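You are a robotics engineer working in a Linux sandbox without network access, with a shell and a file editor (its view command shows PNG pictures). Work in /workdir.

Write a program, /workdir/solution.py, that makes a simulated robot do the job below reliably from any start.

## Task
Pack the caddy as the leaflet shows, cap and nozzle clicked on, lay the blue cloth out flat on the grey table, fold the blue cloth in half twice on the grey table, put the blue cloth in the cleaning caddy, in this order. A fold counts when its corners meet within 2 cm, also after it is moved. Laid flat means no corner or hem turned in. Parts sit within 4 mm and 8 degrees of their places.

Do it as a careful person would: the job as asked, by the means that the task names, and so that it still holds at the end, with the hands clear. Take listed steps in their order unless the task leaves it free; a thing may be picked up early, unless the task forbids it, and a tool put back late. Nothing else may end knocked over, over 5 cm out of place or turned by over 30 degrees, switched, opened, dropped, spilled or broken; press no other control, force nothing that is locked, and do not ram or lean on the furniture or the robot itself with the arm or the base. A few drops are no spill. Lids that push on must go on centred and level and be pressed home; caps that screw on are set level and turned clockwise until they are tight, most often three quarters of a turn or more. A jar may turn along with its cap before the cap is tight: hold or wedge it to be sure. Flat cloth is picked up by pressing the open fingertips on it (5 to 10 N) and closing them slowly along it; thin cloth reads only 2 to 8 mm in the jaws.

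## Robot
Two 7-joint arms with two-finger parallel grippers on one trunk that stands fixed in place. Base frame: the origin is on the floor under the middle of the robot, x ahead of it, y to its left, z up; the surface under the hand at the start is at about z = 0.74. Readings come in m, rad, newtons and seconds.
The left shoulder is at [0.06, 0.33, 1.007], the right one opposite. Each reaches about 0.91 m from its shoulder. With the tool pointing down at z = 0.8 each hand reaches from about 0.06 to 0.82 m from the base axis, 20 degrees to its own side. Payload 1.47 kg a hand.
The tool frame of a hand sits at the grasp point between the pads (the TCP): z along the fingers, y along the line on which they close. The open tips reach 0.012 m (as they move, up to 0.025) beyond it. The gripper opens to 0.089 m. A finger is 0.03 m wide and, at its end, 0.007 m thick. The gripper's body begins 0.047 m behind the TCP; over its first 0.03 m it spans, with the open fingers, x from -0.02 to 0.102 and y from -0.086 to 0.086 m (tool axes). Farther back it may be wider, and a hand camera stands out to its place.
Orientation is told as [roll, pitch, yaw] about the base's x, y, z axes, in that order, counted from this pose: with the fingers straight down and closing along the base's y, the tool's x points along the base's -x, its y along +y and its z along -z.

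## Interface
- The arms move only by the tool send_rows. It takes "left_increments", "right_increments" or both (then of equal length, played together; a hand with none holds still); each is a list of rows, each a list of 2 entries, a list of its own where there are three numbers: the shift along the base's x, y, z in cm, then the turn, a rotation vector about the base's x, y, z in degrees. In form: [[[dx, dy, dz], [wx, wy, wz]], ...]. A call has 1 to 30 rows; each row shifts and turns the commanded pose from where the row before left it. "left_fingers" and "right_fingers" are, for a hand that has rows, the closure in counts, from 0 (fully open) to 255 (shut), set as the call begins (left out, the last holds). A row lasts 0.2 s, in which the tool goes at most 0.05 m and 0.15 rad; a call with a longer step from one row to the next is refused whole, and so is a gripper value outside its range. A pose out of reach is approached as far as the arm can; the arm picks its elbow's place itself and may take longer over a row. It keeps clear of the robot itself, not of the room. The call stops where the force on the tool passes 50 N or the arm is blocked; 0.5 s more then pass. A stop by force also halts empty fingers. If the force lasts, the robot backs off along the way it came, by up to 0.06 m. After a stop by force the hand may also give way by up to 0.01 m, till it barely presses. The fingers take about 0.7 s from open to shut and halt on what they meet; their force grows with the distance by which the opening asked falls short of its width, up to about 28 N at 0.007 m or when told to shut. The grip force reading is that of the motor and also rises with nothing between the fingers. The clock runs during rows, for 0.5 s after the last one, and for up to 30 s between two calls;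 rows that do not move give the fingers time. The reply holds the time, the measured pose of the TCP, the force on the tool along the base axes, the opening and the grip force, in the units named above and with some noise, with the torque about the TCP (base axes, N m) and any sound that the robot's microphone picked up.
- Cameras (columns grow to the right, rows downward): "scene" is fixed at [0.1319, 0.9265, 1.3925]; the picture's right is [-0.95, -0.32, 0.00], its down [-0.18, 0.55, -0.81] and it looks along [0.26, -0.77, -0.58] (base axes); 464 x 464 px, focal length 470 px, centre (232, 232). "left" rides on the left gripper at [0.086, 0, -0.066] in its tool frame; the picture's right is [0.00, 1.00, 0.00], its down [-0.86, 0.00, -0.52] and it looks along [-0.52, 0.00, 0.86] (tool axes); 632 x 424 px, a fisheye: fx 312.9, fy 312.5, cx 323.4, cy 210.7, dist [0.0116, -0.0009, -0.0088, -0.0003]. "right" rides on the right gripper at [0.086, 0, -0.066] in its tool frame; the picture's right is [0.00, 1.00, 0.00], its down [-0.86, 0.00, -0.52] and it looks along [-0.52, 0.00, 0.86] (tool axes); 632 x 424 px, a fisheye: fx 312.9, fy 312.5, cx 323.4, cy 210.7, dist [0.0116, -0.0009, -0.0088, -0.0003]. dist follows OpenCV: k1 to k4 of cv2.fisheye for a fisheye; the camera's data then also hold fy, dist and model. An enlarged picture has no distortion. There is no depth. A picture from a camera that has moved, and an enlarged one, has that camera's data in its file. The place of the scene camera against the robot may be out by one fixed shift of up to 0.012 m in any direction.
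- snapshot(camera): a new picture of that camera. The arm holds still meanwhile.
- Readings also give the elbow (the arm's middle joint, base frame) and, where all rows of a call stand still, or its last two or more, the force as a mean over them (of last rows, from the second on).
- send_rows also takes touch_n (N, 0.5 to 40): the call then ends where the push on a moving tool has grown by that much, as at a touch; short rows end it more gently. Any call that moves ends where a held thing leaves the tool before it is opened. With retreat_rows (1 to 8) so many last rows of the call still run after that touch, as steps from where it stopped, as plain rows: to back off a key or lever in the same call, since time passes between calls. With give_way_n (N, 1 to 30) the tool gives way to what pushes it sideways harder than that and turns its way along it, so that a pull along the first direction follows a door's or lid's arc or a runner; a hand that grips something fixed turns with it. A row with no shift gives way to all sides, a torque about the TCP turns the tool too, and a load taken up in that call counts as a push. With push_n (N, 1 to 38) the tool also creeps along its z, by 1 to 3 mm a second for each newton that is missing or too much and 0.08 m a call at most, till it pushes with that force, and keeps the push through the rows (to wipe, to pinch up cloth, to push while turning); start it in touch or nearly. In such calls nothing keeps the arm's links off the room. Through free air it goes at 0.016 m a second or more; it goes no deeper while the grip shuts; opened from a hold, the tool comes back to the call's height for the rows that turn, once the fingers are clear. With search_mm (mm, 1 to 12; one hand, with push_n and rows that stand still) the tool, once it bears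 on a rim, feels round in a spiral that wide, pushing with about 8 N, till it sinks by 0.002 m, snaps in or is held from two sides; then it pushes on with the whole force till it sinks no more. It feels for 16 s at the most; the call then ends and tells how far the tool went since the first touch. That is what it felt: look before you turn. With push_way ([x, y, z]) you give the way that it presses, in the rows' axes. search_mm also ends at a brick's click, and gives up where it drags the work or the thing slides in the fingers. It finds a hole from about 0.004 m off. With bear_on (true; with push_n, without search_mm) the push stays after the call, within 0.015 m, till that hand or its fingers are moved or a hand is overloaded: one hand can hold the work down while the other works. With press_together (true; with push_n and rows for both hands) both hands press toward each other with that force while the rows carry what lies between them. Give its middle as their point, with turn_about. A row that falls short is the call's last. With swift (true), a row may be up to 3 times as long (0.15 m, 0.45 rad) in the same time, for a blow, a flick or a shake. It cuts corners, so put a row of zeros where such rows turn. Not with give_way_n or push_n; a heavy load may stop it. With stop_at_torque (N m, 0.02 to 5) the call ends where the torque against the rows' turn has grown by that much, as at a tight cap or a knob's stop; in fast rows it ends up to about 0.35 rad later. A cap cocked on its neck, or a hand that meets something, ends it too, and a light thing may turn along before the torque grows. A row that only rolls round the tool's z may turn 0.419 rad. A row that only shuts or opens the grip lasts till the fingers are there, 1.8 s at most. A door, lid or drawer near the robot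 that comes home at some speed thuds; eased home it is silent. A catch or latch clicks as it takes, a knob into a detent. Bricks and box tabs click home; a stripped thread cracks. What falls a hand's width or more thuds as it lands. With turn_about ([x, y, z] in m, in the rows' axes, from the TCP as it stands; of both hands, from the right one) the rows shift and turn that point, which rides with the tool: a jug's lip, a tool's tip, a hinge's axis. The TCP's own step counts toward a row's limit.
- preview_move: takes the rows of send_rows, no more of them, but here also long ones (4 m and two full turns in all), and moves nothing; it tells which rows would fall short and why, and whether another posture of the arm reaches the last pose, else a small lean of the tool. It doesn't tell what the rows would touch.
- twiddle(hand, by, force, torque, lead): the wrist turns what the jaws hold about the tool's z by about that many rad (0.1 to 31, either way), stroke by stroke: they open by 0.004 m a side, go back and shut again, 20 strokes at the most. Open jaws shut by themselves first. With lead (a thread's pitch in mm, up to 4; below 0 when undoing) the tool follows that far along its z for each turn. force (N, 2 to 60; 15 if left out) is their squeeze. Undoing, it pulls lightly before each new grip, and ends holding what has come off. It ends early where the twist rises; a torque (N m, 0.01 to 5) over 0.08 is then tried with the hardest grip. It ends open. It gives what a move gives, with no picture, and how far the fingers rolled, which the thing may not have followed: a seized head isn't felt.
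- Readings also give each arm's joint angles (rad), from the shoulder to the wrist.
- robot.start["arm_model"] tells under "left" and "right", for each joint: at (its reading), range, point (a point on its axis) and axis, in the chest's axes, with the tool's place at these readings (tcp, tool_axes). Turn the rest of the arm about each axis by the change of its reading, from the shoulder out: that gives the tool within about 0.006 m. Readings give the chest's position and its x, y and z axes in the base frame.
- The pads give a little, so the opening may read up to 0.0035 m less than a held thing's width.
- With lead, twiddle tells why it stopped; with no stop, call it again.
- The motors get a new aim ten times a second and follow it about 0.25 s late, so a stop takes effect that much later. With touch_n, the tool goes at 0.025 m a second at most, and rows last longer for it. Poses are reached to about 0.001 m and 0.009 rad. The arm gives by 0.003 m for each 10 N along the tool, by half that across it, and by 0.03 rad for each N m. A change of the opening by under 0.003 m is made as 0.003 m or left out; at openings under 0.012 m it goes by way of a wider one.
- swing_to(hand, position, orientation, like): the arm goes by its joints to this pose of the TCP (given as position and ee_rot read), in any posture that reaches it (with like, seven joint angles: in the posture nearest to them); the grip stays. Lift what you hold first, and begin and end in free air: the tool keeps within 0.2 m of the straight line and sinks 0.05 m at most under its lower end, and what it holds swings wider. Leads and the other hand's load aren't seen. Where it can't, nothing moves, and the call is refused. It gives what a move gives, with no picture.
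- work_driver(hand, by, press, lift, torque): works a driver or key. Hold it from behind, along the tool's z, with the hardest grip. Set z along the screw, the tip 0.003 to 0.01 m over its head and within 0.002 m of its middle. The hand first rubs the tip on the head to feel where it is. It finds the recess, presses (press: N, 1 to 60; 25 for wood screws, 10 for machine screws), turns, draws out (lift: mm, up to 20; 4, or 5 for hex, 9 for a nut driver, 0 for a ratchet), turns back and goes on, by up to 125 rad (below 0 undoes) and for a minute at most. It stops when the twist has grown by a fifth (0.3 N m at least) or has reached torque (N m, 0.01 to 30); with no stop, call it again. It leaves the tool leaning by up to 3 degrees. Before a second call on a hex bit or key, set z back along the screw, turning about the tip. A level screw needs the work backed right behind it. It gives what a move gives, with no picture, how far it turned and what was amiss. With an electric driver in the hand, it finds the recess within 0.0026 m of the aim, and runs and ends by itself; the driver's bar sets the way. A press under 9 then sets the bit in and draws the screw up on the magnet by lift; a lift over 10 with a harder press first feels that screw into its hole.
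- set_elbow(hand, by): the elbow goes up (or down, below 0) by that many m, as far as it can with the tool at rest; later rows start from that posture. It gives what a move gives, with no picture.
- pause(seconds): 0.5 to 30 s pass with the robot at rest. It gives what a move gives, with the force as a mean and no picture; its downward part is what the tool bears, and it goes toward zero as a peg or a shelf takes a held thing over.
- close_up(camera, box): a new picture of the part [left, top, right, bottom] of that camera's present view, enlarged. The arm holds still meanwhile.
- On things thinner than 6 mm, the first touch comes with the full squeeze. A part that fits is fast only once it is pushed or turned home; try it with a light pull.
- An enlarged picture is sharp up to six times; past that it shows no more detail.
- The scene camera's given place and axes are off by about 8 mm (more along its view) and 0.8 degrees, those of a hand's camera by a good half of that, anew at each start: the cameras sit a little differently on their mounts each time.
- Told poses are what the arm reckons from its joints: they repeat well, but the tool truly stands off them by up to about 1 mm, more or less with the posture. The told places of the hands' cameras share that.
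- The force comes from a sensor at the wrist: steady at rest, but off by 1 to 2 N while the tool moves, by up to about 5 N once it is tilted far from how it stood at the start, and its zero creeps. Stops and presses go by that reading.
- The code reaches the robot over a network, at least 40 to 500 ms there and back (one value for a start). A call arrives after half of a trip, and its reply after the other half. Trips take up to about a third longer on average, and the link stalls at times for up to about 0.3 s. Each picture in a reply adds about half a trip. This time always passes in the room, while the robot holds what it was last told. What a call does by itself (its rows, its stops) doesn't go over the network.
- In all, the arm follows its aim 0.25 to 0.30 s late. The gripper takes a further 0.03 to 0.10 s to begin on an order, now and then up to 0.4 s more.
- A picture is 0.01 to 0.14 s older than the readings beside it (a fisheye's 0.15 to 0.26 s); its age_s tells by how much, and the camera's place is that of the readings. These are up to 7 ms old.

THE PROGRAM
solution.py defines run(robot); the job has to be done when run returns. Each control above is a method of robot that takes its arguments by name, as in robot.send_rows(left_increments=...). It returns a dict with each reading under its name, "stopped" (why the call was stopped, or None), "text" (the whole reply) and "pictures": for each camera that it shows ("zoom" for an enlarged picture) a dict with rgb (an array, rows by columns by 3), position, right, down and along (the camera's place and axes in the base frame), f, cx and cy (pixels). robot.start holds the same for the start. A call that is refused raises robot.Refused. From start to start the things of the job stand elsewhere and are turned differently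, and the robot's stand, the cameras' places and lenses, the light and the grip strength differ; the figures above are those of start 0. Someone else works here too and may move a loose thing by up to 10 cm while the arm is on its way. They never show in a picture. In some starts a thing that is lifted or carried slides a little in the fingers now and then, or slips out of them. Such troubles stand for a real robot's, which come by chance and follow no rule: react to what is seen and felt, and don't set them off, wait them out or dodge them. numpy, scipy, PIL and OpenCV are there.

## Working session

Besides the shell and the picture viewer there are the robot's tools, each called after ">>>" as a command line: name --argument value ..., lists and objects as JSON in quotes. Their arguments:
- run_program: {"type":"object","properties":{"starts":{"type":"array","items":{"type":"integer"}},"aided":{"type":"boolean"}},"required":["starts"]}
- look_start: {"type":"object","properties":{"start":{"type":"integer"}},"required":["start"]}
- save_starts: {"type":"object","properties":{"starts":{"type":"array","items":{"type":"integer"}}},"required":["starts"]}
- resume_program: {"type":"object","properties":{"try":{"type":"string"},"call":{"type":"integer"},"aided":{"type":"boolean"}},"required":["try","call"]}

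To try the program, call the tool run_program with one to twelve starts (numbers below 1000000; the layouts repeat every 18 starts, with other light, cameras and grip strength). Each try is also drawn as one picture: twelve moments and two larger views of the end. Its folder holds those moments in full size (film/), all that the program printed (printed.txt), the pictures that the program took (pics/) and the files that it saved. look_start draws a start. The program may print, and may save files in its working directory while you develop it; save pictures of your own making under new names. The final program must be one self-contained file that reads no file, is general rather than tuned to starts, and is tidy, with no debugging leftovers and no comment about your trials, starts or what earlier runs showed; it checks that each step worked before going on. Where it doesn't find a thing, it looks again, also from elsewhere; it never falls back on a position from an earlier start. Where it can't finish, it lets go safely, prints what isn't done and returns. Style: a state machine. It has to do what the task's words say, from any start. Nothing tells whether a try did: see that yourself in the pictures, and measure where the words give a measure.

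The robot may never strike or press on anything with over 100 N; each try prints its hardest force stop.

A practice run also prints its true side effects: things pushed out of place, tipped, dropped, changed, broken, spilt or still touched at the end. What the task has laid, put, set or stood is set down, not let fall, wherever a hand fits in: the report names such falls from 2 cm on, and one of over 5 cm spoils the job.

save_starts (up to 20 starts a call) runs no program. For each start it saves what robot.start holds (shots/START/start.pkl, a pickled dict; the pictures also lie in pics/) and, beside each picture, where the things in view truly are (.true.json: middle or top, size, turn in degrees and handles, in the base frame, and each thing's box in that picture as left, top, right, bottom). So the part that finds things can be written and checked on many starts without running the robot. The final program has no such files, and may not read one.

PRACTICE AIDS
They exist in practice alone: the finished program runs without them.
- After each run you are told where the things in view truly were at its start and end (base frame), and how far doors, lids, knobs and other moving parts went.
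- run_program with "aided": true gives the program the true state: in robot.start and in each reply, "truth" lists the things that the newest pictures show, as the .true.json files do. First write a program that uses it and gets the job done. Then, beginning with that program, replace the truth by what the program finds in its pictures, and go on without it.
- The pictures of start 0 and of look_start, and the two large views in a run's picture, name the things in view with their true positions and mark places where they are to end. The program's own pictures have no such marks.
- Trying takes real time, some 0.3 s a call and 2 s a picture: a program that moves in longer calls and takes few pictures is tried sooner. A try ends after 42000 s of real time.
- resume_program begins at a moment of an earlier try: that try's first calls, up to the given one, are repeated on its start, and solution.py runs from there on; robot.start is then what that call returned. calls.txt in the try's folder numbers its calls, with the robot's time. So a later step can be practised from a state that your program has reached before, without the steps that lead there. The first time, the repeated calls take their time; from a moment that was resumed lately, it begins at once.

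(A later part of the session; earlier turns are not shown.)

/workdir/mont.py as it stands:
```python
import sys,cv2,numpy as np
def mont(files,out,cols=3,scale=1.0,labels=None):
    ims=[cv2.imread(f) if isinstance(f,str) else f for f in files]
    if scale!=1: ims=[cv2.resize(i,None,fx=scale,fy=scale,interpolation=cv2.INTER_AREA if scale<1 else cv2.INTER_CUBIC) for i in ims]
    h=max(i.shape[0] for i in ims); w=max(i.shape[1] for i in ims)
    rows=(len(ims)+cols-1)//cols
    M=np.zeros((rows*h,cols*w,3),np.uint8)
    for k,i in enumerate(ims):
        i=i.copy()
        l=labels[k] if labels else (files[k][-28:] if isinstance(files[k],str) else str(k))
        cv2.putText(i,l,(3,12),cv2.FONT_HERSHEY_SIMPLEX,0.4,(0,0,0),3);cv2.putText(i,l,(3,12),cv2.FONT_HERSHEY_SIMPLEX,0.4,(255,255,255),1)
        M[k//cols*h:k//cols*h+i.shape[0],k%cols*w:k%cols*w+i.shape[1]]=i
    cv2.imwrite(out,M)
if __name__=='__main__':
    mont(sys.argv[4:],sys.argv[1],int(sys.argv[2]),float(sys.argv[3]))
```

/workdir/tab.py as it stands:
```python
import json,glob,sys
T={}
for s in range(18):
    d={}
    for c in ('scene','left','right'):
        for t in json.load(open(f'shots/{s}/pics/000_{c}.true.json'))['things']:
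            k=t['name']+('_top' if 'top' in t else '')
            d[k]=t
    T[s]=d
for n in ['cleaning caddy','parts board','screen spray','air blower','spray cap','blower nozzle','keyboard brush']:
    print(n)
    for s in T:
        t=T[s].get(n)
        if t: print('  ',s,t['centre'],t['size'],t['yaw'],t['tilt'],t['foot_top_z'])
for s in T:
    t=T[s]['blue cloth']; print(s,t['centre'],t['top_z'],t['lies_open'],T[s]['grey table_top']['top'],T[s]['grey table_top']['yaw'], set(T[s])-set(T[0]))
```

```bash
cd /workdir; cat exp/lib8.py exp/lib10.py exp/rlib.py exp/lib11.py exp/e11.py
```

```text
EDGE={0:(-80,-20),2:(-70,-5),3:(-60,-20),6:(-55,-10),7:(-78,-15),9:(-92,-22),10:(-105,-5),11:(-50,0),12:(-55,5),15:(-92,-25),16:(-60,5),17:(-75,-5)}
YC={0:-.08,2:.02,3:-.04,6:-.03,7:-.06,9:-.03,10:-.1,11:-.07,12:-.02,15:-.04,16:-.03,17:-.1}
SG={'left':1,'right':-1}; X=np.array([1.,0,0]); Y=np.array([0,1.,0])
IN={'left':tool_axes(-np.pi/2),'right':tool_axes(np.pi/2)}; OUT={'left':IN['right'],'right':IN['left']}
B=[None]
def corners(tag):
    t=truth('blue cloth'); C=np.array(t['own_corners'])
    say('   ',tag,t['own_corners'],'open',t['lies_open'],'top',t['top_z']); return C
def spread(C): return round(1000*max(np.linalg.norm((p-q)[:2]) for p in C for q in C))
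def go(routes,step=.048,gaps=None,**k): return B[0].follow(B[0].through(routes,step),gaps,**k)
def press(hs,up=0,n=7):
    b=B[0]
    go({h:[(at_height(b.at(h),.7755+up),None)] for h in hs},0.03)
    go({h:[(at_height(b.at(h),.7675+up),None)]*3 for h in hs},push_n=n); show(b,'pressed',hs)
def pinch(hs,up=0,plain=False):
    b=B[0]; press(hs,up)
    if plain: go({h:[(b.at(h)+[0,0,.0005],None)]*2 for h in hs},gaps={h:0 for h in hs})
    else: b.still(hs,2,{h:0 for h in hs},push_n=7)
    show(b,'shut',hs)
def plough(hs,out,g,steps,up=0):
    """out: outward direction; inner finger stays"""
    b=B[0]; press(hs,up)
    for k in range(1,steps):
        go({h:[(b.at(h)-out*g/steps/2,None)] for h in hs},gaps={h:g*(1-k/steps) for h in hs},push_n=7); show(b,'step',hs)
    b.still(hs,2,{h:0 for h in hs},push_n=7); show(b,'shut',hs)
def rel(hs,pts,d,step=.03,gaps=None):
    b=B[0]; go({h:[(at_height(b.at(h)+t*d,z),None) for t,z in pts] for h in hs},step,gaps)
def let_go(hs,d,run=.05,gap=.05):
    b=B[0]; go({h:[(b.at(h)+run*d,None),(b.at(h)+run*d+[0,0,.03],None)] for h in hs},.025,{h:gap for h in hs})
def leaning(R,out,deg): return turn(np.cross(UP,out)*np.radians(deg))@R
def lay_flat(robot):
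    b=B[0]=Body(robot); s=START%18
    for h,y in(('left',.17),('right',-.22)): b.swing(h,np.array([.42,y,1.0]),tool_axes(0))
    a3,a2=np.radians(EDGE[s]); R={'left':tool_axes(a3),'right':tool_axes(a2)}
    hs=HANDS; C=np.array(truth('blue cloth',robot.start)['own_corners'])
    for g,f in((.04,.005),(.05,.01),(.06,.01)):
        inn=g/2-f
        P={'left':C[3]+.018*heading(a3)+inn*heading(a3-np.pi/2),'right':C[2]+.018*heading(a2)+inn*heading(a2+np.pi/2)}
        go({h:b.crossing(h,at_height(P[h],.83),R[h]) for h in hs},gaps={h:g for h in hs})
        pinch(hs,plain=True); hs=[h for h in hs if b.gap(h)<.0005]
        if not hs: break
        go({h:[(b.at(h)+[0,0,.04],None)] for h in hs},gaps={h:.03 for h in hs}); C=corners('retry')
    yc=YC[s]
    go({h:[(b.at(h)+[0,0,.05],None),([.34,yc+SG[h]*.135,1.12],IN[h])] for h in HANDS},gaps={h:0 for h in HANDS}); show(b,'lifted')
    go({h:[([.34,yc+SG[h]*.175,1.12],None)] for h in HANDS},touch_n=2); show(b,'stretched'); corners('hang')
    if min(b.gap(h) for h in HANDS)<0.0003: raise Exception('dropped')
    w=(b.at('left')[1]-b.at('right')[1])/2-.002; xf=.595
    go({h:[([x,yc+SG[h]*w,z],None) for x,z in [(.23,1.12),(.24,1.085),(.29,1.045),(xf-.04,.82),(xf,.804)]] for h in HANDS},.035)
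    let_go(HANDS,X)
    C=corners('FLAT'); say('sides',[round(float(np.linalg.norm(C[i]-C[(i+1)%4])),3) for i in range(4)])
    return b,yc,C
def best_line(C):
    """fold line that brings 0 on 3 and 1 on 2"""
    M=C.mean(0); e0=unit(at_height((C[1]+C[2])-(C[0]+C[3]),0))
    def res(p):
        e=heading(azimuth_of(e0)+p[0]); n=np.cross(UP,e); m=M+p[1]*n
        f=lambda q:q-2*((q-m)@n)*n
        return np.r_[(f(C[0])-C[3])[:2],(f(C[1])-C[2])[:2]]
    p=least_squares(res,[0,0]).x; e=heading(azimuth_of(e0)+p[0]); return M+p[1]*np.cross(UP,e),e
def fold1(yc,C,d,ls=1.,gap=.04,x0=None):
    b=B[0]; L,Rr=(C[0]+C[3])/2,(C[1]+C[2])/2; m,e=best_line(C); n=np.cross(UP,e)
    L=L-ls*((L-m)@n)*n; Rr=Rr-ls*((Rr-m)@n)*n; e=unit(at_height(Rr-L,0))
    P={'left':L+.018*e,'right':Rr-.018*e}; R={'left':tool_axes(azimuth_of(e)),'right':tool_axes(azimuth_of(-e))}
    go({h:[(at_height(P[h],.82),R[h])] for h in HANDS},gaps={h:gap for h in HANDS}); pinch(HANDS,plain=True); corners('pinched')
    w=np.linalg.norm(b.at('left')-b.at('right'))/2; x0=x0 or (.27 if d>0 else .52)
    go({h:[(at_height(b.at(h),.94),None),([x0,yc+SG[h]*w,.945],IN[h])] for h in HANDS},.03,{h:0 for h in HANDS}); corners('hang')
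    rel(HANDS,[(.01,.925),(.03,.905),(.16,.80),(.20,.79)],d*X,.025)
    let_go(HANDS,d*X)
    C=corners('FOLD1'); say('miss1',1000*(C[3]-C[0])[:2],1000*(C[2]-C[1])[:2]); return C
def tray_of(robot):
    cad=np.array(truth('cleaning caddy',robot.start)['centre']); tray=np.array([t for t in robot.start['truth'] if t['name']=='cleaning caddy' and 'top' in t][0]['top'])
    return tray,unit(at_height(cad-tray,0))
def look(h,c,az,half=110):
    b=B[0]; go({h:b.crossing(h,at_height(c-.02*heading(az),.90),tool_axes(az))},gaps={h:.088}); zoom(b,h,c,half)
def m2_lay(hs,d,z=0.):
    rel(hs,[(.10,.905+z),(.16,.85+z),(.205,.80+z),(.23,.79+z)],d,.025)
def in_line(n,P,R,g):
    b=B[0]
    go({h:[(at_height(b.at(h),.90),None)]+b.crossing(h,[P[h][0],b.at(h)[1]+SG[h]*.03,.92],R[h]) for h in HANDS},gaps={h:g for h in HANDS})
    go({h:[(at_height(P[h],.88),R[h]),(at_height(P[h],.80),None)] for h in HANDS})
def carry(robot,diag,cg,depth=.006):
    b=B[0]; h='right'; C=corners('before carry')
    tray,holes=tray_of(robot); side=np.cross(UP,holes); m=C.mean(0)
    P=m-diag*(cg/2-depth-.015); best=None; arm=b.arms[h]
    for s1 in(1,-1):
        for s2 in(1,-1):
            d=unit(-holes+s2*side); a0=azimuth_of(s1*diag); a1=a0+azimuth_of(d)-azimuth_of(diag)
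            R0,R1=tool_axes(a0),tool_axes(a1)
            score=min(arm.ease(at_height(P,.77),R0),arm.ease(at_height(tray-.15*d,1.0),R1),arm.ease(at_height(tray+.14*d,.8),R1))
            if score>0: score=min(score,.3)-.05*abs(arm.posture(at_height(P,.9),R0)[6]-arm.posture(at_height(tray,.9),R1)[6])+1
            if best is None or score>best[0]: best=(score,R0,R1,d,a0)
    score,R0,R1,d,a0=best; say('entry',d,score)
    go({h:b.crossing(h,at_height(P,.85),R0)},gaps={h:cg}); go({h:[(at_height(P,.81),None)]})
    pinch([h],-.004); corners('pinched')
    go({h:[(b.at(h)+[0,0,.03],None),(at_height(b.at(h)-.08*diag,.91),None),(at_height(b.at(h)-.12*diag,1.04),None)]},.03,{h:0}); show(b,'up',[h]); corners('up')
    go({h:b.crossing(h,at_height(tray-.16*d,1.04),R1)},.035)
    go({h:[(at_height(tray+t*d,z),None) for t,z in[(-.16,1.0),(-.13,.975),(-.07,.94),(.07,.825),(.10,.808)]]},.025); show(b,'in',[h]); corners('in')
    let_go([h],d,.03,.055); go({h:[(b.at(h)+[0,0,.10],None)]})
    go({h:[(at_height(tray,.96),None)]},gaps={h:.088}); zoom(b,h,tray,190)
    C=corners('END'); say('spread3',spread(C),'centre',np.array(truth('blue cloth')['centre'])-tray)
def mm(v): return np.round(1000*np.asarray(v)).astype(int)
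def rep(tag):
    t=truth('blue cloth'); C=np.array(t['own_corners']); m=C.mean(0); m[2]=C[:,2].min()
    say('REP',tag,'xy',spread(C),'3d',round(1000*max(np.linalg.norm(p-q) for p in C for q in C)),mm(C-m).tolist(),'at',mm(m),'open',t['lies_open'],'top',t['top_z']); return C
def fold_m1(yc,C,xo=.50):
    b=B[0]; gap=.04; inn=.015; e=unit(at_height(C[2]-C[3],0)); n=np.cross(e,UP)
    P={'left':C[3]+.018*e+inn*n,'right':C[2]-.018*e+inn*n}; R={'left':tool_axes(azimuth_of(e)),'right':tool_axes(azimuth_of(-e))}
    go({h:[(at_height(P[h],.80),R[h])] for h in HANDS},gaps={h:gap for h in HANDS}); pinch(HANDS,plain=True); corners('pinched')
    w=np.linalg.norm(b.at('left')-b.at('right'))/2
    go({h:[(b.at(h)+[0,0,.03],None),([.52,yc+SG[h]*w,1.0],IN[h]),([xo,yc+SG[h]*w,1.125],None)] for h in HANDS},.04,{h:0 for h in HANDS}); corners('hang')
    rel(HANDS,[(0,1.118),(.01,1.085),(.06,1.045),(.20,.915),(.16,.885),(.12,.845)],-X,.03); show(b,'over'); C=corners('over')
    e2=unit(at_height(C[1]-C[0],0)); o=np.cross(UP,e2); mid=(C[0]+C[1])/2
    A={h:mid-SG[h]*w*e2-.040*o for h in HANDS}
    go({h:[(at_height(A[h]-.012*o,.825),None),(at_height(A[h],.81),None)] for h in HANDS},.02); corners('held')
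    let_go(HANDS,o); C=corners('FOLD1'); say('miss1',mm(C[3]-C[0]),mm(C[2]-C[1])); return C
def fold_two(C1,far,g,lean,steps,hh,a,gr=.03,speed=.01,pat=True):
    b=B[0]; near=other(far); mv,tg=((1,2),(0,3)) if far=='left' else ((0,3),(1,2))
    A_,B_=C1[list(mv)].mean(0),C1[list(tg)].mean(0)
    e=unit(at_height(A_-B_,0)); o=np.cross(e,UP); o=o*np.sign(o[0])
    E=A_+e*abs((C1[mv[0]]-C1[mv[1]])@e)/2-o*abs((C1[mv[0]]-C1[mv[1]])@o)/2
    inn=g/2-.005-.024*np.sin(np.radians(lean))
    P={far:E-.016*o-inn*e,near:E-.141*o-inn*e}
    R={far:leaning(tool_axes(azimuth_of(o)),e,lean),near:leaning(tool_axes(azimuth_of(-o)),e,lean)}
    in_line(o,P,R,g); plough(HANDS,e,g,steps,.002+g/2*np.sin(np.radians(lean))); corners('pinched')
    P={h:b.at(h) for h in HANDS}; lat=(P[far]-A_)@o; dep=(A_-P[far])@e; say('depth',mm(dep))
    def target(C): return {h:at_height(C[list(tg)].mean(0)+(dep+a)*e+lat*o+P[h]-P[far],.766) for h in HANDS}
    z0=b.at(far)[2]; A=target(C1); arc=lambda h,s,z:(at_height(P[h]+s*(A[h]-P[h]),z),None)
    H=.175-dep-.015
    go({h:[arc(h,.02,z0+.02),arc(h,.2,z0+.75*H),arc(h,.5,z0+H),arc(h,.8,z0+.62*H)] for h in HANDS},.025,{h:0 for h in HANDS}); show(b,'over')
    A=target(corners('over')); zl=.7655+hh
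    go({h:[(at_height(A[h]+.012*e,zl+.015),None),(at_height(A[h],zl),None)] for h in HANDS},.02); show(b,'down'); say('joints',b.joints('left'),b.joints('right')); rep('held')
    b.still(HANDS,2,{h:gr for h in HANDS}); rep('opened')
    go({h:[(b.at(h)-(dep+gr/2+.012)*e,None)] for h in HANDS},speed); rep('wiped')
    go({h:[(b.at(h)+[0,0,.04],None)] for h in HANDS},gaps={h:0 for h in HANDS}); C=rep('FOLD2')
    if pat:
        top=C[list(mv)].mean(0); Q=top+.014*e-.016*o; Q={h:Q+P[h]-P[far] for h in HANDS}
        go({h:[(at_height(Q[h],.81),None)] for h in HANDS}); press(HANDS,.006,12); rep('pressed')
        go({h:[(b.at(h)+[0,0,.04],None)] for h in HANDS}); C=rep('PATTED')
    go({near:[(b.at(near)+[-.02,0,.08],None)],far:[(b.at(far)+[.02,0,.08],None)]},gaps={h:.085 for h in HANDS})
    go({'left':[([b.at('left')[0],.33,1.0],None)],'right':[([b.at('right')[0],-.15,.92],None)]})
    return -e,o
def carry2(robot,end,o,kind,g,lean=6,steps=4):
    """end: outward at the end edge, o: outward at the open side"""
    b=B[0]; h='right'; C=corners('before carry'); tray,holes=tray_of(robot); side=np.cross(UP,holes); m=C.mean(0); arm=b.arms[h]
    c=np.array(truth('blue cloth')['centre']); inn=g/2-.005-.024*np.sin(np.radians(lean))
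    if kind=='diag':
        out=unit(end+o); P=m+out*(((C-m)@out).max()-inn); ways=[unit(-holes+s*side) for s in(1,-1)]; ahead=.127; tip=P+inn*out
    elif kind=='side':
        out=o; P=m+out*(((C-m)@out).max()-inn)-.02*end; ways=[side,-side,-holes]; ahead=.09; tip=P+inn*out
    elif kind=='loop':
        out=-end; P=m-.085*o+out*(.172-inn); ways=[side,-side,-holes]; ahead=.09; tip=P+inn*out
    lat=(tip-c)@np.cross(UP,out) if kind!='diag' else 0.; best=None
    for s1 in(1,-1):
        for d in ways:
            R0=leaning(tool_axes(azimuth_of(s1*np.cross(UP,out))),out,lean); R1=tool_axes(azimuth_of(s1*np.cross(UP,d)))
            score=min(arm.ease(at_height(P,.77),R0),arm.ease(at_height(tray-.15*d,1.0),R1),arm.ease(at_height(tray+.12*d,.8),R1))
            if score>0: score=min(score,.3)-.05*abs(arm.posture(at_height(P,.9),R0)[6]-arm.posture(at_height(tray,.9),R1)[6])+1
            if best is None or score>best[0]: best=(score,R0,R1,d)
    score,R0,R1,d=best; say('entry',d,score,'lat',lat)
    go({h:b.crossing(h,at_height(P,.86),R0)},gaps={h:g}); go({h:[(at_height(P,.81),None)]})
    plough([h],out,g,steps,.003+g/2*np.sin(np.radians(lean))); rep('pinched')
    L={'diag':.25,'side':.23,'loop':.185}[kind]-g; T=tray+lat*np.cross(UP,d)
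    go({h:[(b.at(h)+[0,0,.03],None),(at_height(b.at(h)-.4*L*out,.77+.6*L),None),(at_height(b.at(h)-.6*L*out,.83+L),None)]},.03,{h:0}); show(b,'up',[h]); rep('up')
    zoom(b,'scene',b.at(h)-[0,0,.08],70)
    back=ahead+.02
    go({h:b.crossing(h,at_height(T-back*d,.83+L),R1)},.035)
    tf=ahead-g+.005
    go({h:[(at_height(T+t*d,z),None) for t,z in[(-back,.785+L),(-back+.03,.76+L),(-back+.08,.73+L),(tf-.03,.84),(tf,.825)]]},.025); show(b,'in',[h]); rep('in')
    let_go([h],d,.05,.06); go({h:[(b.at(h)+[0,0,.10],None)]})
    go({h:[(at_height(tray,.96),None)]},gaps={h:.088}); zoom(b,h,tray,190)
    C=rep('END'); say('centre',mm(np.array(truth('blue cloth')['centre'])-tray))
    Q=C.mean(0)-.014*unit(at_height(C.mean(0)-tray,0))
    go({h:[(at_height(Q,.82),None)]},gaps={h:0}); press([h],.011,12); go({h:[(b.at(h)+[0,0,.06],None)]}); rep('ENDPAT')
def resume(robot):
    b=B[0]=Body(robot); _LAST[0]=robot.start; return b
def tip_pic(h,half=90,dy=0):
    B[0].call('close_up',camera=h,box=[323-half,300-half+dy,323+half,300+half+dy])
def two(tag,idx):
    C=np.array(truth('blue cloth')['own_corners']); say(tag,'t=%.1f'%B[0].reading['time_s'],*[mm(C[i]-[0,0,.74]) for i in idx],'top',mm(truth('blue cloth')['top_z']-.74),*['%s %s g%d Fz%.1f'%(h[0],mm(B[0].at(h)-[0,0,.74]),1000*B[0].gap(h),B[0].force(h)[2]) for h in WATCH]); return C
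WATCH=['left']
def tip_len(g): return .0255-.0544+np.sqrt(.055**2-(g/2-.008)**2)
def tcp_for(tip,R,g,side):
    """TCP that puts the pad's lower edge of the finger on that side (unit vector) at tip"""
    y=R[:,1]*np.sign(R[:,1]@side); return tip-R[:,2]*tip_len(g)-y*g/2
def tip_of(h,side):
    p,R=B[0].pose(h); g=B[0].gap(h); y=R[:,1]*np.sign(R[:,1]@side); return p+R[:,2]*tip_len(g)+y*g/2
def soft_pinch(hem,out,cam,g=.046,lean=5,stack=.004,final=.006,pic=None,off=.006):
    """hem: {hand: point on outermost hem}"""
    b=B[0]; hs=list(hem); R={h:leaning(tool_axes(azimuth_of(cam[h])),out,lean) for h in hs}
    P={h:tcp_for(at_height(hem[h]+off*out,.7406),R[h],g,out) for h in hs}
    go({h:b.crossing(h,P[h]+.06*UP,R[h]) for h in hs},gaps={h:g for h in hs})
    go({h:[(P[h]+.008*UP,None)] for h in hs})
    for h in hs: go({h:[(P[h]-.006*UP,None)]},.005,touch_n=1.5)
    z={h:tip_of(h,out)[2] for h in hs}; anchor={h:tip_of(h,-out) for h in hs}; say('touch z',mm(np.array(list(z.values()))*10-7.4))
    if pic: pic('touch')
    for gk,up in((g-.012,0),(g-.024,0),(g-.033,.002),(final,.003)):
        T={h:tcp_for(anchor[h],R[h],gk,-out) for h in hs}
        for h in hs: T[h][2]=tcp_for(at_height(anchor[h],z[h]+up),R[h],gk,out)[2]
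        go({h:[(T[h],None)] for h in hs},gaps={h:gk for h in hs})
        if pic: pic('g%d'%(1000*gk))
    return anchor
def plough2(hem,out,cam,g=.048,lean=4,steps=3,push=5,off=.005,final=0.):
    b=B[0]; hs=list(hem); R={h:leaning(tool_axes(azimuth_of(cam[h])),out,lean) for h in hs}
    P={h:tcp_for(at_height(hem[h]+off*out,.7403),R[h],g,out) for h in hs}
    go({h:[(at_height(b.at(h),.88),None)]+b.crossing(h,[P[h][0],b.at(h)[1]+(SG[h]*.03 if len(hs)>1 else 0),.90],R[h]) for h in hs},gaps={h:g for h in hs})
    go({h:[(P[h]+.09*UP,R[h]),(P[h]+.012*UP,None),(P[h]+.003*UP,None)] for h in hs})
    go({h:[(P[h]-.001*UP,None)]*3 for h in hs},push_n=push); show(b,'pressed',hs)
    for k in range(1,steps):
        go({h:[(b.at(h)-out*g/steps/2,None)] for h in hs},gaps={h:g*(1-k/steps) for h in hs},push_n=push); show(b,'step',hs)
    go({h:[(b.at(h)-out*(g/steps-.006)/2+.001*UP,None)]*2 for h in hs},gaps={h:final for h in hs}); show(b,'shut',hs)
def fold_m1(yc,C,xo=.49):
    b=B[0]; gap=.04; inn=.015; e=unit(at_height(C[2]-C[3],0)); n=np.cross(e,UP)
    m,f=best_line(C); nn=np.cross(UP,f); e0=unit(at_height(C[1]-C[0],0)); o0=np.cross(e0,UP)
    aim={h:[(C[i]-2*((C[i]-m)@nn)*nn-C[j])@v for v in(o0,e0)] for h,i,j in(('left',3,0),('right',2,1))}; say('aim',mm(list(aim.values())).tolist())
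    P={'left':C[3]+.018*e+inn*n,'right':C[2]-.018*e+inn*n}; R={'left':tool_axes(azimuth_of(e)),'right':tool_axes(azimuth_of(-e))}
    go({h:[(at_height(P[h],.80),R[h])] for h in HANDS},gaps={h:gap for h in HANDS}); pinch(HANDS,plain=True); corners('pinched')
    w=np.linalg.norm(b.at('left')-b.at('right'))/2
    go({h:[(b.at(h)+[0,0,.03],None),([.52,yc+SG[h]*w,1.0],IN[h]),([xo,yc+SG[h]*w,1.125],None)] for h in HANDS},.04,{h:0 for h in HANDS})
    rel(HANDS,[(0,1.118),(.01,1.085),(.06,1.045),(.20,.915),(.16,.885),(.12,.845)],-X,.03); show(b,'over'); C=corners('over')
    e2=unit(at_height(C[1]-C[0],0)); o=np.cross(UP,e2)
    T={h:C[j]+aim[h][0]*o+aim[h][1]*e2 for h,j in(('left',0),('right',1))}; e3=unit(at_height(T['right']-T['left'],0)); o=np.cross(UP,e3); mid=(T['left']+T['right'])/2
    A={h:mid-SG[h]*w*e3-.041*o for h in HANDS}; R={'left':tool_axes(azimuth_of(e3)),'right':tool_axes(azimuth_of(-e3))}
    go({h:[(at_height(A[h]-.012*o,.825),R[h]),(at_height(A[h],.81),None)] for h in HANDS},.02); corners('held')
    let_go(HANDS,o); C=corners('FOLD1'); say('miss1',mm(C[3]-C[0]),mm(C[2]-C[1])); return C
def take_end(C1,g=.048):
    b=B[0]; A_,B_=(C1[0]+C1[3])/2,(C1[1]+C1[2])/2; e=unit(at_height(A_-B_,0)); o=np.cross(e,UP)
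    E=A_+e*abs((C1[0]-C1[3])@e)/2-o*abs((C1[0]-C1[3])@o)/2
    plough2({'left':E-.014*o,'right':E-.141*o},e,{'left':o,'right':-o},g); corners('pinched')
    return e,o,(b.at('left')-A_)@o,(A_-tip_of('left',-e))@e
def arc_pass(T,R,e,pts,g=.04):
    go({h:[(tcp_for(T[h]-t*e+z*UP,R[h],g,e),None) for t,z in pts] for h in T},.012)
ARC=[(.005,.006),(.011,.011),(.019,.013)]
def fold_s1(C1,kind,z0,extra):
    b=B[0]; e,o,lat,dep=take_end(C1); say('depth',mm(dep),'lat',mm(lat))
    P={h:b.at(h) for h in HANDS}; R={h:b.pose(h)[1] for h in HANDS}
    def target(C): return {h:at_height((C[1]+C[2])/2+(dep+extra)*e+lat*o+P[h]-P['left'],.766) for h in HANDS}
    A=target(C1); H=.175-dep-.015; arc=lambda h,s,z:(at_height(P[h]+s*(A[h]-P[h]),.767+z),None)
    go({h:[arc(h,.02,.02),arc(h,.2,.75*H),arc(h,.5,H),arc(h,.8,.62*H)] for h in HANDS},.025,{h:0 for h in HANDS})
    b.call('set_elbow',hand='left',by=.15); show(b,'over'); say('joints',b.joints('left'),b.reading['left_elbow'])
    A=target(corners('over')); T={h:at_height(A[h]+.003*e,.748+z0) for h in HANDS}
    go({h:[(tcp_for(T[h]+.012*e+.015*UP,R[h],.005,e),None),(tcp_for(T[h],R[h],.005,e),None)] for h in HANDS},.02); show(b,'down'); rep('held')
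    if kind in 'AB':
        for g in(.018,.030,.040): go({h:[(tcp_for(T[h],R[h],g,e),None)] for h in HANDS},gaps={h:g for h in HANDS})
        rep('opened')
        arc_pass(T,R,e,ARC+([(.029,.010),(.040,.003-z0),(.054,.003-z0),(.058,.03)] if kind=='A' else [(.045,.012),(.05,.03)]))
    else: go({h:[(b.at(h)-.065*e,None),(b.at(h)-.07*e+.03*UP,None)] for h in HANDS},.02,{h:.03 for h in HANDS})
    C=rep('PASS1'); tip_pic('left',150,-60)
    if kind!='A':
        T={h:at_height((C[1]+C[2])/2+.05*e+lat*o+P[h]-P['left'],.752) for h in HANDS}
        go({h:[(tcp_for(T[h]+.03*UP,R[h],.04,e),None)] for h in HANDS},gaps={h:.04 for h in HANDS})
        arc_pass(T,R,e,[(0,0),(.015,0),(.022,.005),(.030,.008),(.040,.004),(.050,-.001),(.064,-.001),(.068,.03)]); rep('PASS2'); tip_pic('left',150,-60)
    return -e,o
def fold_s2(C1,drag,zd,crease):
    b=B[0]
    if crease:
        A_,B_=(C1[0]+C1[3])/2,(C1[1]+C1[2])/2; e=unit(at_height(A_-B_,0)); o=np.cross(e,UP)
        for s in(.13,.055):
            Q={'left':A_-.165*o-(.175-s)*e,'right':B_-.165*o+(.175-s)*e}
            go({h:[(at_height(b.at(h),.81),None),(at_height(Q[h],.81),OUT[h] if 0 else None),(at_height(Q[h],.770),None)] for h in HANDS},gaps={h:0 for h in HANDS}) if s>.1 else None
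        go({h:[(at_height(b.at(h),.82),None)] for h in HANDS}); C1=corners('creased')
    e,o,lat,dep=take_end(C1); say('depth',mm(dep),'lat',mm(lat))
    P={h:b.at(h) for h in HANDS}; R={'left':tool_axes(azimuth_of(o)),'right':tool_axes(azimuth_of(-o))}
    go({h:[(P[h]+.03*UP,None),(at_height(P[h]-.08*e,.98),R[h]),(at_height(P[h]-.06*e,1.08),None),(at_height(P[h]+.01*e,1.115),None)] for h in HANDS},.035,{h:0 for h in HANDS}); corners('hang')
    lag={1.03:.085,1.0:.125}[zd]
    rel(HANDS,[(.01,1.08),(.05,1.045),(lag,zd),(lag+drag,zd)],-e,.025); corners('dragged')
    b.call('set_elbow',hand='left',by=.15)
    rel(HANDS,[(.20-lag,.915),(.16-lag,.885),(.12-lag,.85)],-e,.03); show(b,'over'); C=corners('over'); tip_pic('left',205,-90)
    A={h:(C[1]+C[2])/2-(dep+.004)*e+lat*o+P[h]-P['left'] for h in HANDS}
    go({h:[(at_height(A[h]-.012*e,.83),None),(at_height(A[h],.815),None)] for h in HANDS},.02); rep('held')
    let_go(HANDS,e); rep('PASS1'); tip_pic('left',205,-90)
    return e,o
def leave():
    b=B[0]
    go({'right':[(b.at('right')+[-.02,0,.08],None)],'left':[(b.at('left')+[.02,0,.08],None)]},gaps={h:.085 for h in HANDS})
    go({'left':[([b.at('left')[0],.33,1.0],None)],'right':[([b.at('right')[0],min(-.1,b.at('right')[1]),.92],None)]})
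def carry3(robot,diag,cg,depth,final):
    b=B[0]; h='right'; C=corners('before carry')
    tray,holes=tray_of(robot); side=np.cross(UP,holes); m=C.mean(0)
    P=m-diag*depth; best=None; arm=b.arms[h]
    for s1 in(1,-1):
        for s2 in(1,-1):
            d=unit(-holes+s2*side); a0=azimuth_of(s1*diag); a1=a0+azimuth_of(d)-azimuth_of(diag)
            R0,R1=tool_axes(a0),tool_axes(a1)
            score=min(arm.ease(at_height(P,.77),R0),arm.ease(at_height(P,.9),R0),arm.ease(at_height(tray-.15*d,1.0),R1),arm.ease(at_height(tray+.14*d,.8),R1))
            if score>0: score=min(score,.3)-.05*abs(arm.posture(at_height(P,.9),R0)[6]-arm.posture(at_height(tray,.9),R1)[6])+1
            if best is None or score>best[0]: best=(score,R0,R1,d,a0)
    score,R0,R1,d,a0=best; say('entry',d,score)
    go({h:b.crossing(h,at_height(P,.85),R0)},gaps={h:cg}); z=.7403+tip_len(cg)
    go({h:[(at_height(P,z+.012),None),(at_height(P,z+.003),None)]}); go({h:[(at_height(P,z-.001),None)]*3},push_n=5); show(b,'pressed',[h])
    b.still([h],2,{h:final},push_n=5); show(b,'shut',[h]); rep('pinched')
    go({h:[(b.at(h)+[0,0,.03],None),(at_height(b.at(h)-.08*diag,.91),None),(at_height(b.at(h)-.12*diag,1.04),None)]},.03); show(b,'up',[h]); rep('up')
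    go({h:b.crossing(h,at_height(tray-.16*d,1.04),R1)},.035); tf=.127-depth+.005
    go({h:[(at_height(tray+t*d,z),None) for t,z in[(-.16,1.0),(-.13,.975),(-.07,.94),(tf-.03,.825),(tf,.80)]]},.025); show(b,'in',[h]); rep('in')
    let_go([h],d,.01,.06); go({h:[(b.at(h)+[0,0,.05],None)]}); C=rep('END'); tip_pic(h,205,-90)
    Q=C.mean(0)-.016*d
    go({h:[(at_height(Q,.82),None),(at_height(Q,.777),None),(at_height(Q,.777),None),(at_height(Q,.87),None)]},.02,{h:0}); rep('ENDPAT'); tip_pic(h,205,-90)
VAR={9:('A',.002,0,(.07,.014,0)),27:('B',.002,0,(.08,.02,0)),45:('C',.003,0,(.085,.024,.008)),
     16:('A',.005,0,(.08,.02,.008)),34:('B',.005,0,(.085,.024,0)),52:('C',.006,0,(.07,.014,.008)),
     10:('S',.05,1.03,0,(.07,.014,0)),28:('S',.09,1.03,0,(.08,.02,0)),46:('S',.07,1.0,0,(.085,.024,.008)),
     7:('S',.09,1.0,0,(.08,.02,.008)),25:('S',.07,1.03,1,(.085,.024,0)),43:('S',.07,1.0,1,(.07,.014,.008))}
def experiment(robot):
    v=VAR[START]; say('layout',START%18,v)
    b,yc,C=lay_flat(robot); C=fold_m1(yc,C)
    end,o=fold_s2(C,*v[1:4]) if v[0]=='S' else fold_s1(C,*v[:3])
    leave(); C=rep('FOLD2')
    if spread(C)<45: carry3(robot,unit(end+o),*v[-1])
```

```bash
cd /workdir; python3 tab.py | cut -c1-260 | head -130; ls runs/005_start0/pics | head -50; cat shots/0/pics/*scene*.true.json | head -c 3500
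```

```text
cleaning caddy
   0 [0.472, -0.429, 0.755] [0.246, 0.31, 0.03] 90.0 0 [0.74, 0.77]
   1 [0.453, -0.323, 0.755] [0.246, 0.31, 0.03] -135.0 0 [0.74, 0.77]
   2 [0.472, -0.366, 0.755] [0.246, 0.31, 0.03] 159.0 0 [0.74, 0.77]
   3 [0.467, -0.447, 0.755] [0.246, 0.31, 0.03] 127.0 0 [0.74, 0.77]
   4 [0.435, -0.289, 0.755] [0.246, 0.31, 0.03] 151.0 0 [0.74, 0.77]
   5 [0.417, -0.348, 0.755] [0.246, 0.31, 0.03] 25.0 0 [0.74, 0.77]
   6 [0.459, -0.435, 0.755] [0.246, 0.31, 0.03] -161.0 0 [0.74, 0.77]
   7 [0.426, -0.499, 0.755] [0.246, 0.31, 0.03] 35.0 0 [0.74, 0.77]
   8 [0.445, -0.357, 0.755] [0.246, 0.31, 0.03] -143.0 0 [0.74, 0.77]
   9 [0.485, -0.422, 0.755] [0.246, 0.31, 0.03] 75.0 0 [0.74, 0.77]
   10 [0.448, -0.497, 0.755] [0.246, 0.31, 0.03] 4.0 0 [0.74, 0.77]
   11 [0.45, -0.466, 0.755] [0.246, 0.31, 0.03] -26.0 0 [0.74, 0.77]
   12 [0.446, -0.427, 0.755] [0.246, 0.31, 0.03] 46.0 0 [0.74, 0.77]
   13 [0.453, -0.346, 0.755] [0.246, 0.31, 0.03] 119.0 0 [0.74, 0.77]
   14 [0.457, -0.304, 0.755] [0.246, 0.31, 0.03] 121.0 0 [0.74, 0.77]
   15 [0.44, -0.427, 0.755] [0.246, 0.31, 0.03] -82.0 0 [0.74, 0.77]
   16 [0.446, -0.447, 0.755] [0.246, 0.31, 0.03] 39.0 0 [0.74, 0.77]
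   17 [0.434, -0.47, 0.755] [0.246, 0.31, 0.03] 94.0 0 [0.74, 0.77]
parts board
   0 [0.402, 0.252, 0.753] [0.08, 0.32, 0.027] -66.0 0 [0.74, 0.767]
   1 [0.486, 0.341, 0.753] [0.08, 0.32, 0.027] -87.0 0 [0.74, 0.767]
   2 [0.394, 0.294, 0.753] [0.08, 0.32, 0.027] -82.0 0 [0.74, 0.767]
   3 [0.42, 0.249, 0.753] [0.08, 0.32, 0.027] -102.0 0 [0.74, 0.767]
   4 [0.396, 0.401, 0.753] [0.08, 0.32, 0.027] -94.0 0 [0.74, 0.767]
   5 [0.393, 0.349, 0.753] [0.08, 0.32, 0.027] -86.0 0 [0.74, 0.767]
   6 [0.483, 0.288, 0.753] [0.08, 0.32, 0.027] -76.0 0 [0.74, 0.767]
   7 [0.53, 0.314, 0.753] [0.08, 0.32, 0.027] -101.0 0 [0.74, 0.767]
   8 [0.392, 0.246, 0.753] [0.08, 0.32, 0.027] -106.0 0 [0.74, 0.767]
   9 [0.457, 0.334, 0.753] [0.08, 0.32, 0.027] -73.0 0 [0.74, 0.767]
   10 [0.518, 0.302, 0.753] [0.08, 0.32, 0.027] -108.0 0 [0.74, 0.767]
   11 [0.425, 0.297, 0.753] [0.08, 0.32, 0.027] -81.0 0 [0.74, 0.767]
   12 [0.512, 0.303, 0.753] [0.08, 0.32, 0.027] -100.0 0 [0.74, 0.767]
   13 [0.382, 0.275, 0.753] [0.08, 0.32, 0.027] -84.0 0 [0.74, 0.767]
   14 [0.421, 0.372, 0.753] [0.08, 0.32, 0.027] -98.0 0 [0.74, 0.767]
   15 [0.488, 0.251, 0.753] [0.08, 0.32, 0.027] -96.0 0 [0.74, 0.767]
   16 [0.387, 0.304, 0.753] [0.08, 0.32, 0.027] -95.0 0 [0.74, 0.767]
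   17 [0.375, 0.266, 0.753] [0.08, 0.32, 0.027] -92.0 0 [0.74, 0.767]
screen spray
   0 [0.522, 0.172, 0.758] [0.037, 0.037, 0.107] -156.0 90 [0.732, 0.784]
   1 [0.612, 0.462, 0.759] [0.037, 0.037, 0.107] 4.0 90 [0.732, 0.785]
   2 [0.449, 0.275, 0.811] [0.037, 0.037, 0.107] -51.0 0 [0.758, 0.865]
   3 [0.473, 0.212, 0.811] [0.037, 0.037, 0.107] 85.0 0 [0.758, 0.865]
   4 [0.458, 0.396, 0.811] [0.037, 0.037, 0.107] -94.0 0 [0.758, 0.865]
   5 [0.561, 0.254, 0.758] [0.037, 0.037, 0.107] -175.0 90 [0.732, 0.784]
   6 [0.577, 0.344, 0.811] [0.037, 0.037, 0.107] 51.0 0 [0.758, 0.865]
   7 [0.435, 0.359, 0.811] [0.037, 0.037, 0.107] 170.0 0 [0.758, 0.865]
   8 [0.314, 0.271, 0.811] [0.037, 0.037, 0.107] -145.0 0 [0.758, 0.865]
   9 [0.331, 0.294, 0.811] [0.037, 0.037, 0.107] 116.0 0 [0.758, 0.865]
   10 [0.3, 0.389, 0.758] [0.037, 0.037, 0.107] -108.0 90 [0.737, 0.779]
   11 [0.576, 0.209, 0.758] [0.037, 0.037, 0.107] 9.0 90 [0.732, 0.784]
   12 [0.567, 0.428, 0.759] [0.037, 0.037, 0.107] 169.0 90 [0.737, 0.78]
   13 [0.36, 0.147, 0.759] [0.037, 0.037, 0.107] 4.0 90 [0.737, 0.78]
   14 [0.438, 0.257, 0.758] [0.037, 0.037, 0.107] 174.0 90 [0.737, 0.779]
   15 [0.369, 0.281, 0.811] [0.037, 0.037, 0.107] -76.0 0 [0.758, 0.865]
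   16 [0.449, 0.298, 0.811] [0.037, 0.037, 0.107] -95.0 0 [0.758, 0.865]
   17 [0.387, 0.134, 0.758] [0.037, 0.037, 0.107] -3.0 90 [0.732, 0.784]
air blower
   0 [0.544, 0.315, 0.805] [0.051, 0.051, 0.095] 124.0 0 [0.758, 0.853]
   1 [0.639, 0.314, 0.805] [0.051, 0.051, 0.095] 128.0 0 [0.758, 0.853]
   2 [0.515, 0.429, 0.766] [0.051, 0.051, 0.095] -172.0 83 [0.731, 0.801]
   3 [0.56, 0.236, 0.805] [0.051, 0.051, 0.095] -67.0 0 [0.758, 0.853]
   4 [0.52, 0.287, 0.766] [0.051, 0.051, 0.095] 3.0 83 [0.724, 0.808]
   5 [0.533, 0.464, 0.766] [0.051, 0.051, 0.095] -2.0 83 [0.724, 0.807]
   6 [0.633, 0.223, 0.766] [0.051, 0.051, 0.095] -168.0 83 [0.731, 0.8]
   7 [0.678, 0.253, 0.805] [0.051, 0.051, 0.095] 65.0 0 [0.758, 0.853]
   8 [0.61, 0.161, 0.766] [0.051, 0.051, 0.095] 86.0 83 [0.726, 0.805]
   9 [0.541, 0.243, 0.766] [0.051, 0.051, 0.095] 60.0 83 [0.731, 0.8]
   10 [0.626, 0.145, 0.766] [0.051, 0.051, 0.095] 155.0 83 [0.724, 0.807]
   11 [0.523, 0.431, 0.766] [0.051, 0.051, 0.095] 2.0 83 [0.724, 0.808]
   12 [0.731, 0.195, 0.766] [0.051, 0.051, 0.095] 20.0 83 [0.731, 0.8]
   13 [0.533, 0.298, 0.805] [0.051, 0.051, 0.095] -96.0 0 [0.758, 0.853]
   14 [0.562, 0.317, 0.805] [0.051, 0.051, 0.095] -147.0 0 [0.758, 0.853]
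   15 [0.643, 0.229, 0.805] [0.051, 0.051, 0.095] 50.0 0 [0.758, 0.853]
   16 [0.244, 0.428, 0.766] [0.051, 0.051, 0.095] -8.0 83 [0.726, 0.805]
   17 [0.486, 0.373, 0.766] [0.051, 0.051, 0.095] 166.0 83 [0.726, 0.805]
spray cap
   0 [0.347, 0.208, 0.773] [0.028, 0.028, 0.03] 173.0 0 [0.758, 0.788]
   1 [0.362, 0.298, 0.773] [0.028, 0.028, 0.03] -163.0 0 [0.758, 0.788]
   2 [0.215, 0.195, 0.755] [0.028, 0.028, 0.03] 109.0 180 [0.74, 0.77]
   3 [0.302, 0.248, 0.773] [0.028, 0.028, 0.03] 34.0 0 [0.758, 0.788]
   4 [0.224, 0.464, 0.754] [0.028, 0.028, 0.03] -156.0 90 [0.734, 0.773]
   5 [0.336, 0.379, 0.773] [0.028, 0.028, 0.03] 66.0 0 [0.758, 0.788]
   6 [0.352, 0.328, 0.754] [0.028, 0.028, 0.03] -169.0 90 [0.737, 0.77]
   7 [0.376, 0.33, 0.773] [0.028, 0.028, 0.03] -13.0 0 [0.758, 0.788]
   8 [0.421, 0.339, 0.755] [0.028, 0.028, 0.03] -103.0 180 [0.74, 0.77]
   9 [0.413, 0.25, 0.754] [0.028, 0.028, 0.03] -163.0 90 [0.737, 0.77]
   10 [0.469, 0.416, 0.755] [0.028, 0.028, 0.03] 111.0 180 [0.74, 0.77]
   11 [0.256, 0.221, 0.754] [0.028, 0.028, 0.03] -57.0 90 [0.737, 0.77]
   12 [0.648, 0.318, 0.773] [0.028, 0.028, 0.03] -69.0 0 [0.758, 0.788]
   13 [0.454, 0.306, 0.773] [0.028, 0.028, 0.03] -95.0 0 [0.758, 0.788]
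   14 [0.478, 0.438, 0.754] [0.028, 0.028, 0.03] 126.0 90 [0.734, 0.773]
   15 [0.438, 0.325, 0.754] [0.028, 0.028, 0.03] 174.0 90 [0.735, 0.773]
   16 [0.255, 0.278, 0.773] [0.028, 0.028, 0.03] 152.0 0 [0.758, 0.788]
   17 [0.472, 0.245, 0.773] [0.028, 0.028, 0.03] 160.0 0 [0.758, 0.788]
blower nozzle
   0 [0.436, 0.308, 0.764] [0.015, 0.015, 0.046] -93.0 100 [0.751, 0.777]
   1 [0.346, 0.393, 0.746] [0.015, 0.015, 0.046] 98.0 100 [0.733, 0.759]
   2 [0.335, 0.322, 0.764] [0.015, 0.015, 0.046] 75.0 100 [0.753, 0.776]
   3 [0.343, 0.19, 0.746] [0.015, 0.015, 0.046] -178.0 100 [0.732, 0.76]
   4 [0.409, 0.352, 0.746] [0.015, 0.015, 0.046] -78.0 100 [0.732, 0.76]
   5 [0.205, 0.307, 0.746] [0.015, 0.015, 0.046] -29.0 100 [0.732, 0.76]
   6 [0.532, 0.311, 0.764] [0.015, 0.015, 0.046] 124.0 100 [0.751, 0.777]
   7 [0.601, 0.265, 0.764] [0.015, 0.015, 0.046] 72.0 100 [0.751, 0.777]
   8 [0.265, 0.3, 0.764] [0.015, 0.015, 0.046] 166.0 100 [0.751, 0.777]
   9 [0.553, 0.427, 0.754] [0.015, 0.015, 0.046] 178.0 72 [0.737, 0.771]
   10 [0.536, 0.235, 0.746] [0.015, 0.015, 0.046] 39.0 100 [0.733, 0.759]
   11 [0.334, 0.277, 0.764] [0.015, 0.015, 0.046] 93.0 100 [0.751, 0.777]
   12 [0.424, 0.266, 0.746] [0.015, 0.015, 0.046] -140.0 100 [0.733, 0.759]
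   13 [0.348, 0.271, 0.764] [0.015, 0.015, 0.046] 99.0 100 [0.751, 0.777]
   14 [0.553, 0.422, 0.746] [0.015, 0.015, 0.046] 152.0 100 [0.732, 0.76]
   15 [0.42, 0.223, 0.764] [0.015, 0.015, 0.046] -133.0 100 [0.753, 0.776]
   16 [0.344, 0.345, 0.764] [0.015, 0.015, 0.046] 89.0 100 [0.751, 0.777]
   17 [0.396, 0.301, 0.764] [0.015, 0.015, 0.046] -120.0 100 [0.751, 0.777]
keyboard brush
   0 [0.402, 0.252, 0.802] [0.024, 0.024, 0.114] -66.0 0 [0.745, 0.859]
   1 [0.486, 0.341, 0.802] [0.024, 0.024, 0.114] -87.0 0 [0.745, 0.859]
   2 [0.394, 0.294, 0.802] [0.024, 0.024, 0.114] -82.0 0 [0.745, 0.859]
   3 [0.42, 0.249, 0.802] [0.024, 0.024, 0.114] -102.0 0 [0.745, 0.859]
   4 [0.396, 0.401, 0.802] [0.024, 0.024, 0.114] -94.0 0 [0.745, 0.859]
   5 [0.393, 0.349, 0.802] [0.024, 0.024, 0.114] -86.0 0 [0.745, 0.859]
   6 [0.483, 0.288, 0.802] [0.024, 0.024, 0.114] -76.0 0 [0.745, 0.859]
   7 [0.53, 0.314, 0.802] [0.024, 0.024, 0.114] -101.0 0 [0.745, 0.859]
   8 [0.392, 0.246, 0.802] [0.024, 0.024, 0.114] -106.0 0 [0.745, 0.859]
   9 [0.457, 0.334, 0.802] [0.024, 0.024, 0.114] -73.0 0 [0.745, 0.859]
   10 [0.518, 0.302, 0.802] [0.024, 0.024, 0.114] -108.0 0 [0.745, 0.859]
   11 [0.425, 0.297, 0.802] [0.024, 0.024, 0.114] -81.0 0 [0.745, 0.859]
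   12 [0.512, 0.303, 0.802] [0.024, 0.024, 0.114] -100.0 0 [0.745, 0.859]
   13 [0.382, 0.275, 0.802] [0.024, 0.024, 0.114] -84.0 0 [0.745, 0.859]
   14 [0.421, 0.372, 0.802] [0.024, 0.024, 0.114] -98.0 0 [0.745, 0.859]
000_left.json
000_left.png
000_right.json
000_right.png
000_scene.json
000_scene.png
002_zoom.json
002_zoom.png
003_zoom.json
003_zoom.png
004_zoom.json
004_zoom.png
005_zoom.json
005_zoom.png
006_zoom.json
006_zoom.png
009_zoom.json
009_zoom.png
010_zoom.json
010_zoom.png
011_zoom.json
011_zoom.png
012_zoom.json
012_zoom.png
014_zoom.json
014_zoom.png
021_scene.json
021_scene.png
022_left.json
022_left.png
{"time_s": 0.0, "things": [{"name": "cleaning caddy", "centre": [0.472, -0.429, 0.755], "size": [0.246, 0.31, 0.03], "yaw": 90.0, "tilt": 0, "foot_top_z": [0.74, 0.77], "box": [204, 115, 319, 166]}, {"name": "screen spray", "centre": [0.522, 0.172, 0.758], "size": [0.037, 0.037, 0.107], "yaw": -156.0, "tilt": 90, "foot_top_z": [0.732, 0.784], "box": [164, 225, 182, 262]}, {"name": "keyboard brush", "centre": [0.402, 0.252, 0.802], "size": [0.024, 0.024, 0.114], "yaw": -66.0, "tilt": 0, "foot_top_z": [0.745, 0.859], "box": [203, 233, 216, 277]}, {"name": "air blower", "centre": [0.544, 0.315, 0.805], "size": [0.051, 0.051, 0.095], "yaw": 124.0, "tilt": 0, "foot_top_z": [0.758, 0.853], "box": [117, 241, 144, 286]}, {"name": "spray cap", "centre": [0.347, 0.208, 0.773], "size": [0.028, 0.028, 0.03], "yaw": 173.0, "tilt": 0, "foot_top_z": [0.758, 0.788], "box": [236, 251, 250, 271]}, {"name": "blower nozzle", "centre": [0.436, 0.308, 0.764], "size": [0.015, 0.015, 0.046], "yaw": -93.0, "tilt": 100, "foot_top_z": [0.751, 0.777], "box": [172, 282, 196, 290]}, {"name": "blue cloth", "centre": [0.446, -0.007, 0.761], "corners": [[0.39, -0.12, 0.741], [0.472, -0.149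, 0.741], [0.54, 0.032, 0.744], [0.396, 0.093, 0.75]], "top_z": 0.814, "own_corners": [[0.474, 0.104, 0.741], [0.386, -0.002, 0.741], [0.39, -0.12, 0.741], [0.54, 0.032, 0.744]], "lies_open": 0.24, "box": [190, 178, 263, 235]}, {"name": "grey table", "top": [0.595, -0.085, 0.74], "size": [1.19, 0.79], "yaw": 90.0}, {"name": "cleaning caddy", "top": [0.508, -0.429, 0.745], "size": [0.236, 0.228], "yaw": 90.0}, {"name": "parts board", "centre": [0.402, 0.252, 0.753], "size": [0.08, 0.32, 0.027], "yaw": -66.0, "tilt": 0, "foot_top_z": [0.74, 0.767], "box": [130, 257, 291, 300]}]}
```

View /workdir/start0/pics/000_scene.png

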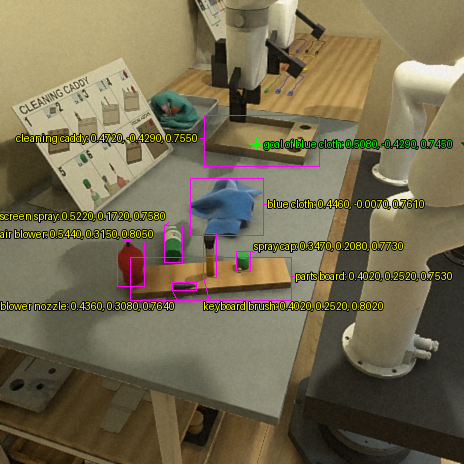

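```bash
cd /workdir; python3 mont.py v/a.png 3 0.8 runs/005_start0/pics/00[3-6]_zoom.png runs/005_start0/pics/009_zoom.png runs/005_start0/pics/01[0124]_zoom.png; cat exp/e1.py; ls runs
```

```text
def run(robot):
    x=X(robot)
    print(robot.start['truth'])
    t={n:x.truth(n,robot.start) for n in ['screen spray','air blower','spray cap','blower nozzle','keyboard brush','cleaning caddy','blue cloth']}
    x.move(L=([0.52,0.172,0.90],down(0)),Rr=([0.42,-0.429,0.95],down(0,25)));x.show('left');x.show('right')
    x.zoom_at('left',t['screen spray']['centre'],110)
    x.zoom_at('right',[0.355,-0.429,0.77],200)
    x.zoom_at('right',[0.355,-0.345,0.77],55)
    x.zoom_at('right',[0.355,-0.429,0.77],55)
    x.zoom_at('right',[0.355,-0.515,0.77],55)
    x.go('left',[0.436,0.32,0.91],down(0));x.show('left')
    x.zoom_at('left',t['blower nozzle']['centre'],55)
    x.zoom_at('left',t['air blower']['centre'],110)
    x.zoom_at('left',t['spray cap']['centre'],55)
    x.zoom_at('left',t['keyboard brush']['centre'],140)
    x.go('left',[0.446,0,0.95],down(0));x.show('left')
    x.zoom_at('left',t['blue cloth']['centre'],200)
    x.go('left',[0.446,0.03,0.85],down(0));x.show('left')
    r=x.go('left',[0.446,0.03,0.765],None,touch_n=5);x.show('left');print(r['text'])
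    x.go('left',None,f=255);x.show('left')
    x.go('left',[0.446,0.03,1.15],None);x.show('left')
    x.snap('scene');print(x.truth('blue cloth'))
    x.snap('left');x.show('left')
    x.call('pause',seconds=5);x.show('left')
    x.save()
002_start1
003_start0
005_start0
006_start1
006_start10
006_start16
006_start7
007_start0
007_start10
007_start11
007_start12
007_start15
007_start16
007_start17
007_start2
007_start3
007_start6
007_start7
007_start9
008_start0
008_start10
008_start11
008_start12
008_start15
008_start16
008_start17
008_start2
008_start3
008_start6
008_start7
008_start9
009_start10
010_start11
010_start12
010_start15
010_start16
010_start25
010_start27
010_start29
010_start30
010_start33
010_start34
010_start7
010_start9
011_start12
011_start15
011_start16
011_start25
011_start27
011_start34
011_start43
011_start45
011_start52
011_start63
011_start7
011_start9
012_start12
012_start15
012_start16
012_start25
012_start27
012_start30
012_start34
012_start43
012_start45
012_start52
012_start7
012_start9
013_start12
013_start15
013_start16
013_start27
013_start30
013_start33
013_start34
013_start45
013_start48
013_start51
013_start52
013_start9
014_start45
015_start34
016_start12
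016_start15
016_start16
016_start27
016_start30
016_start33
016_start34
016_start45
016_start48
016_start51
016_start52
016_start9
017_start33
018_start33
019_start10
019_start16
019_start25
019_start27
019_start28
019_start34
019_start43
019_start45
019_start46
019_start52
019_start7
019_start9
```

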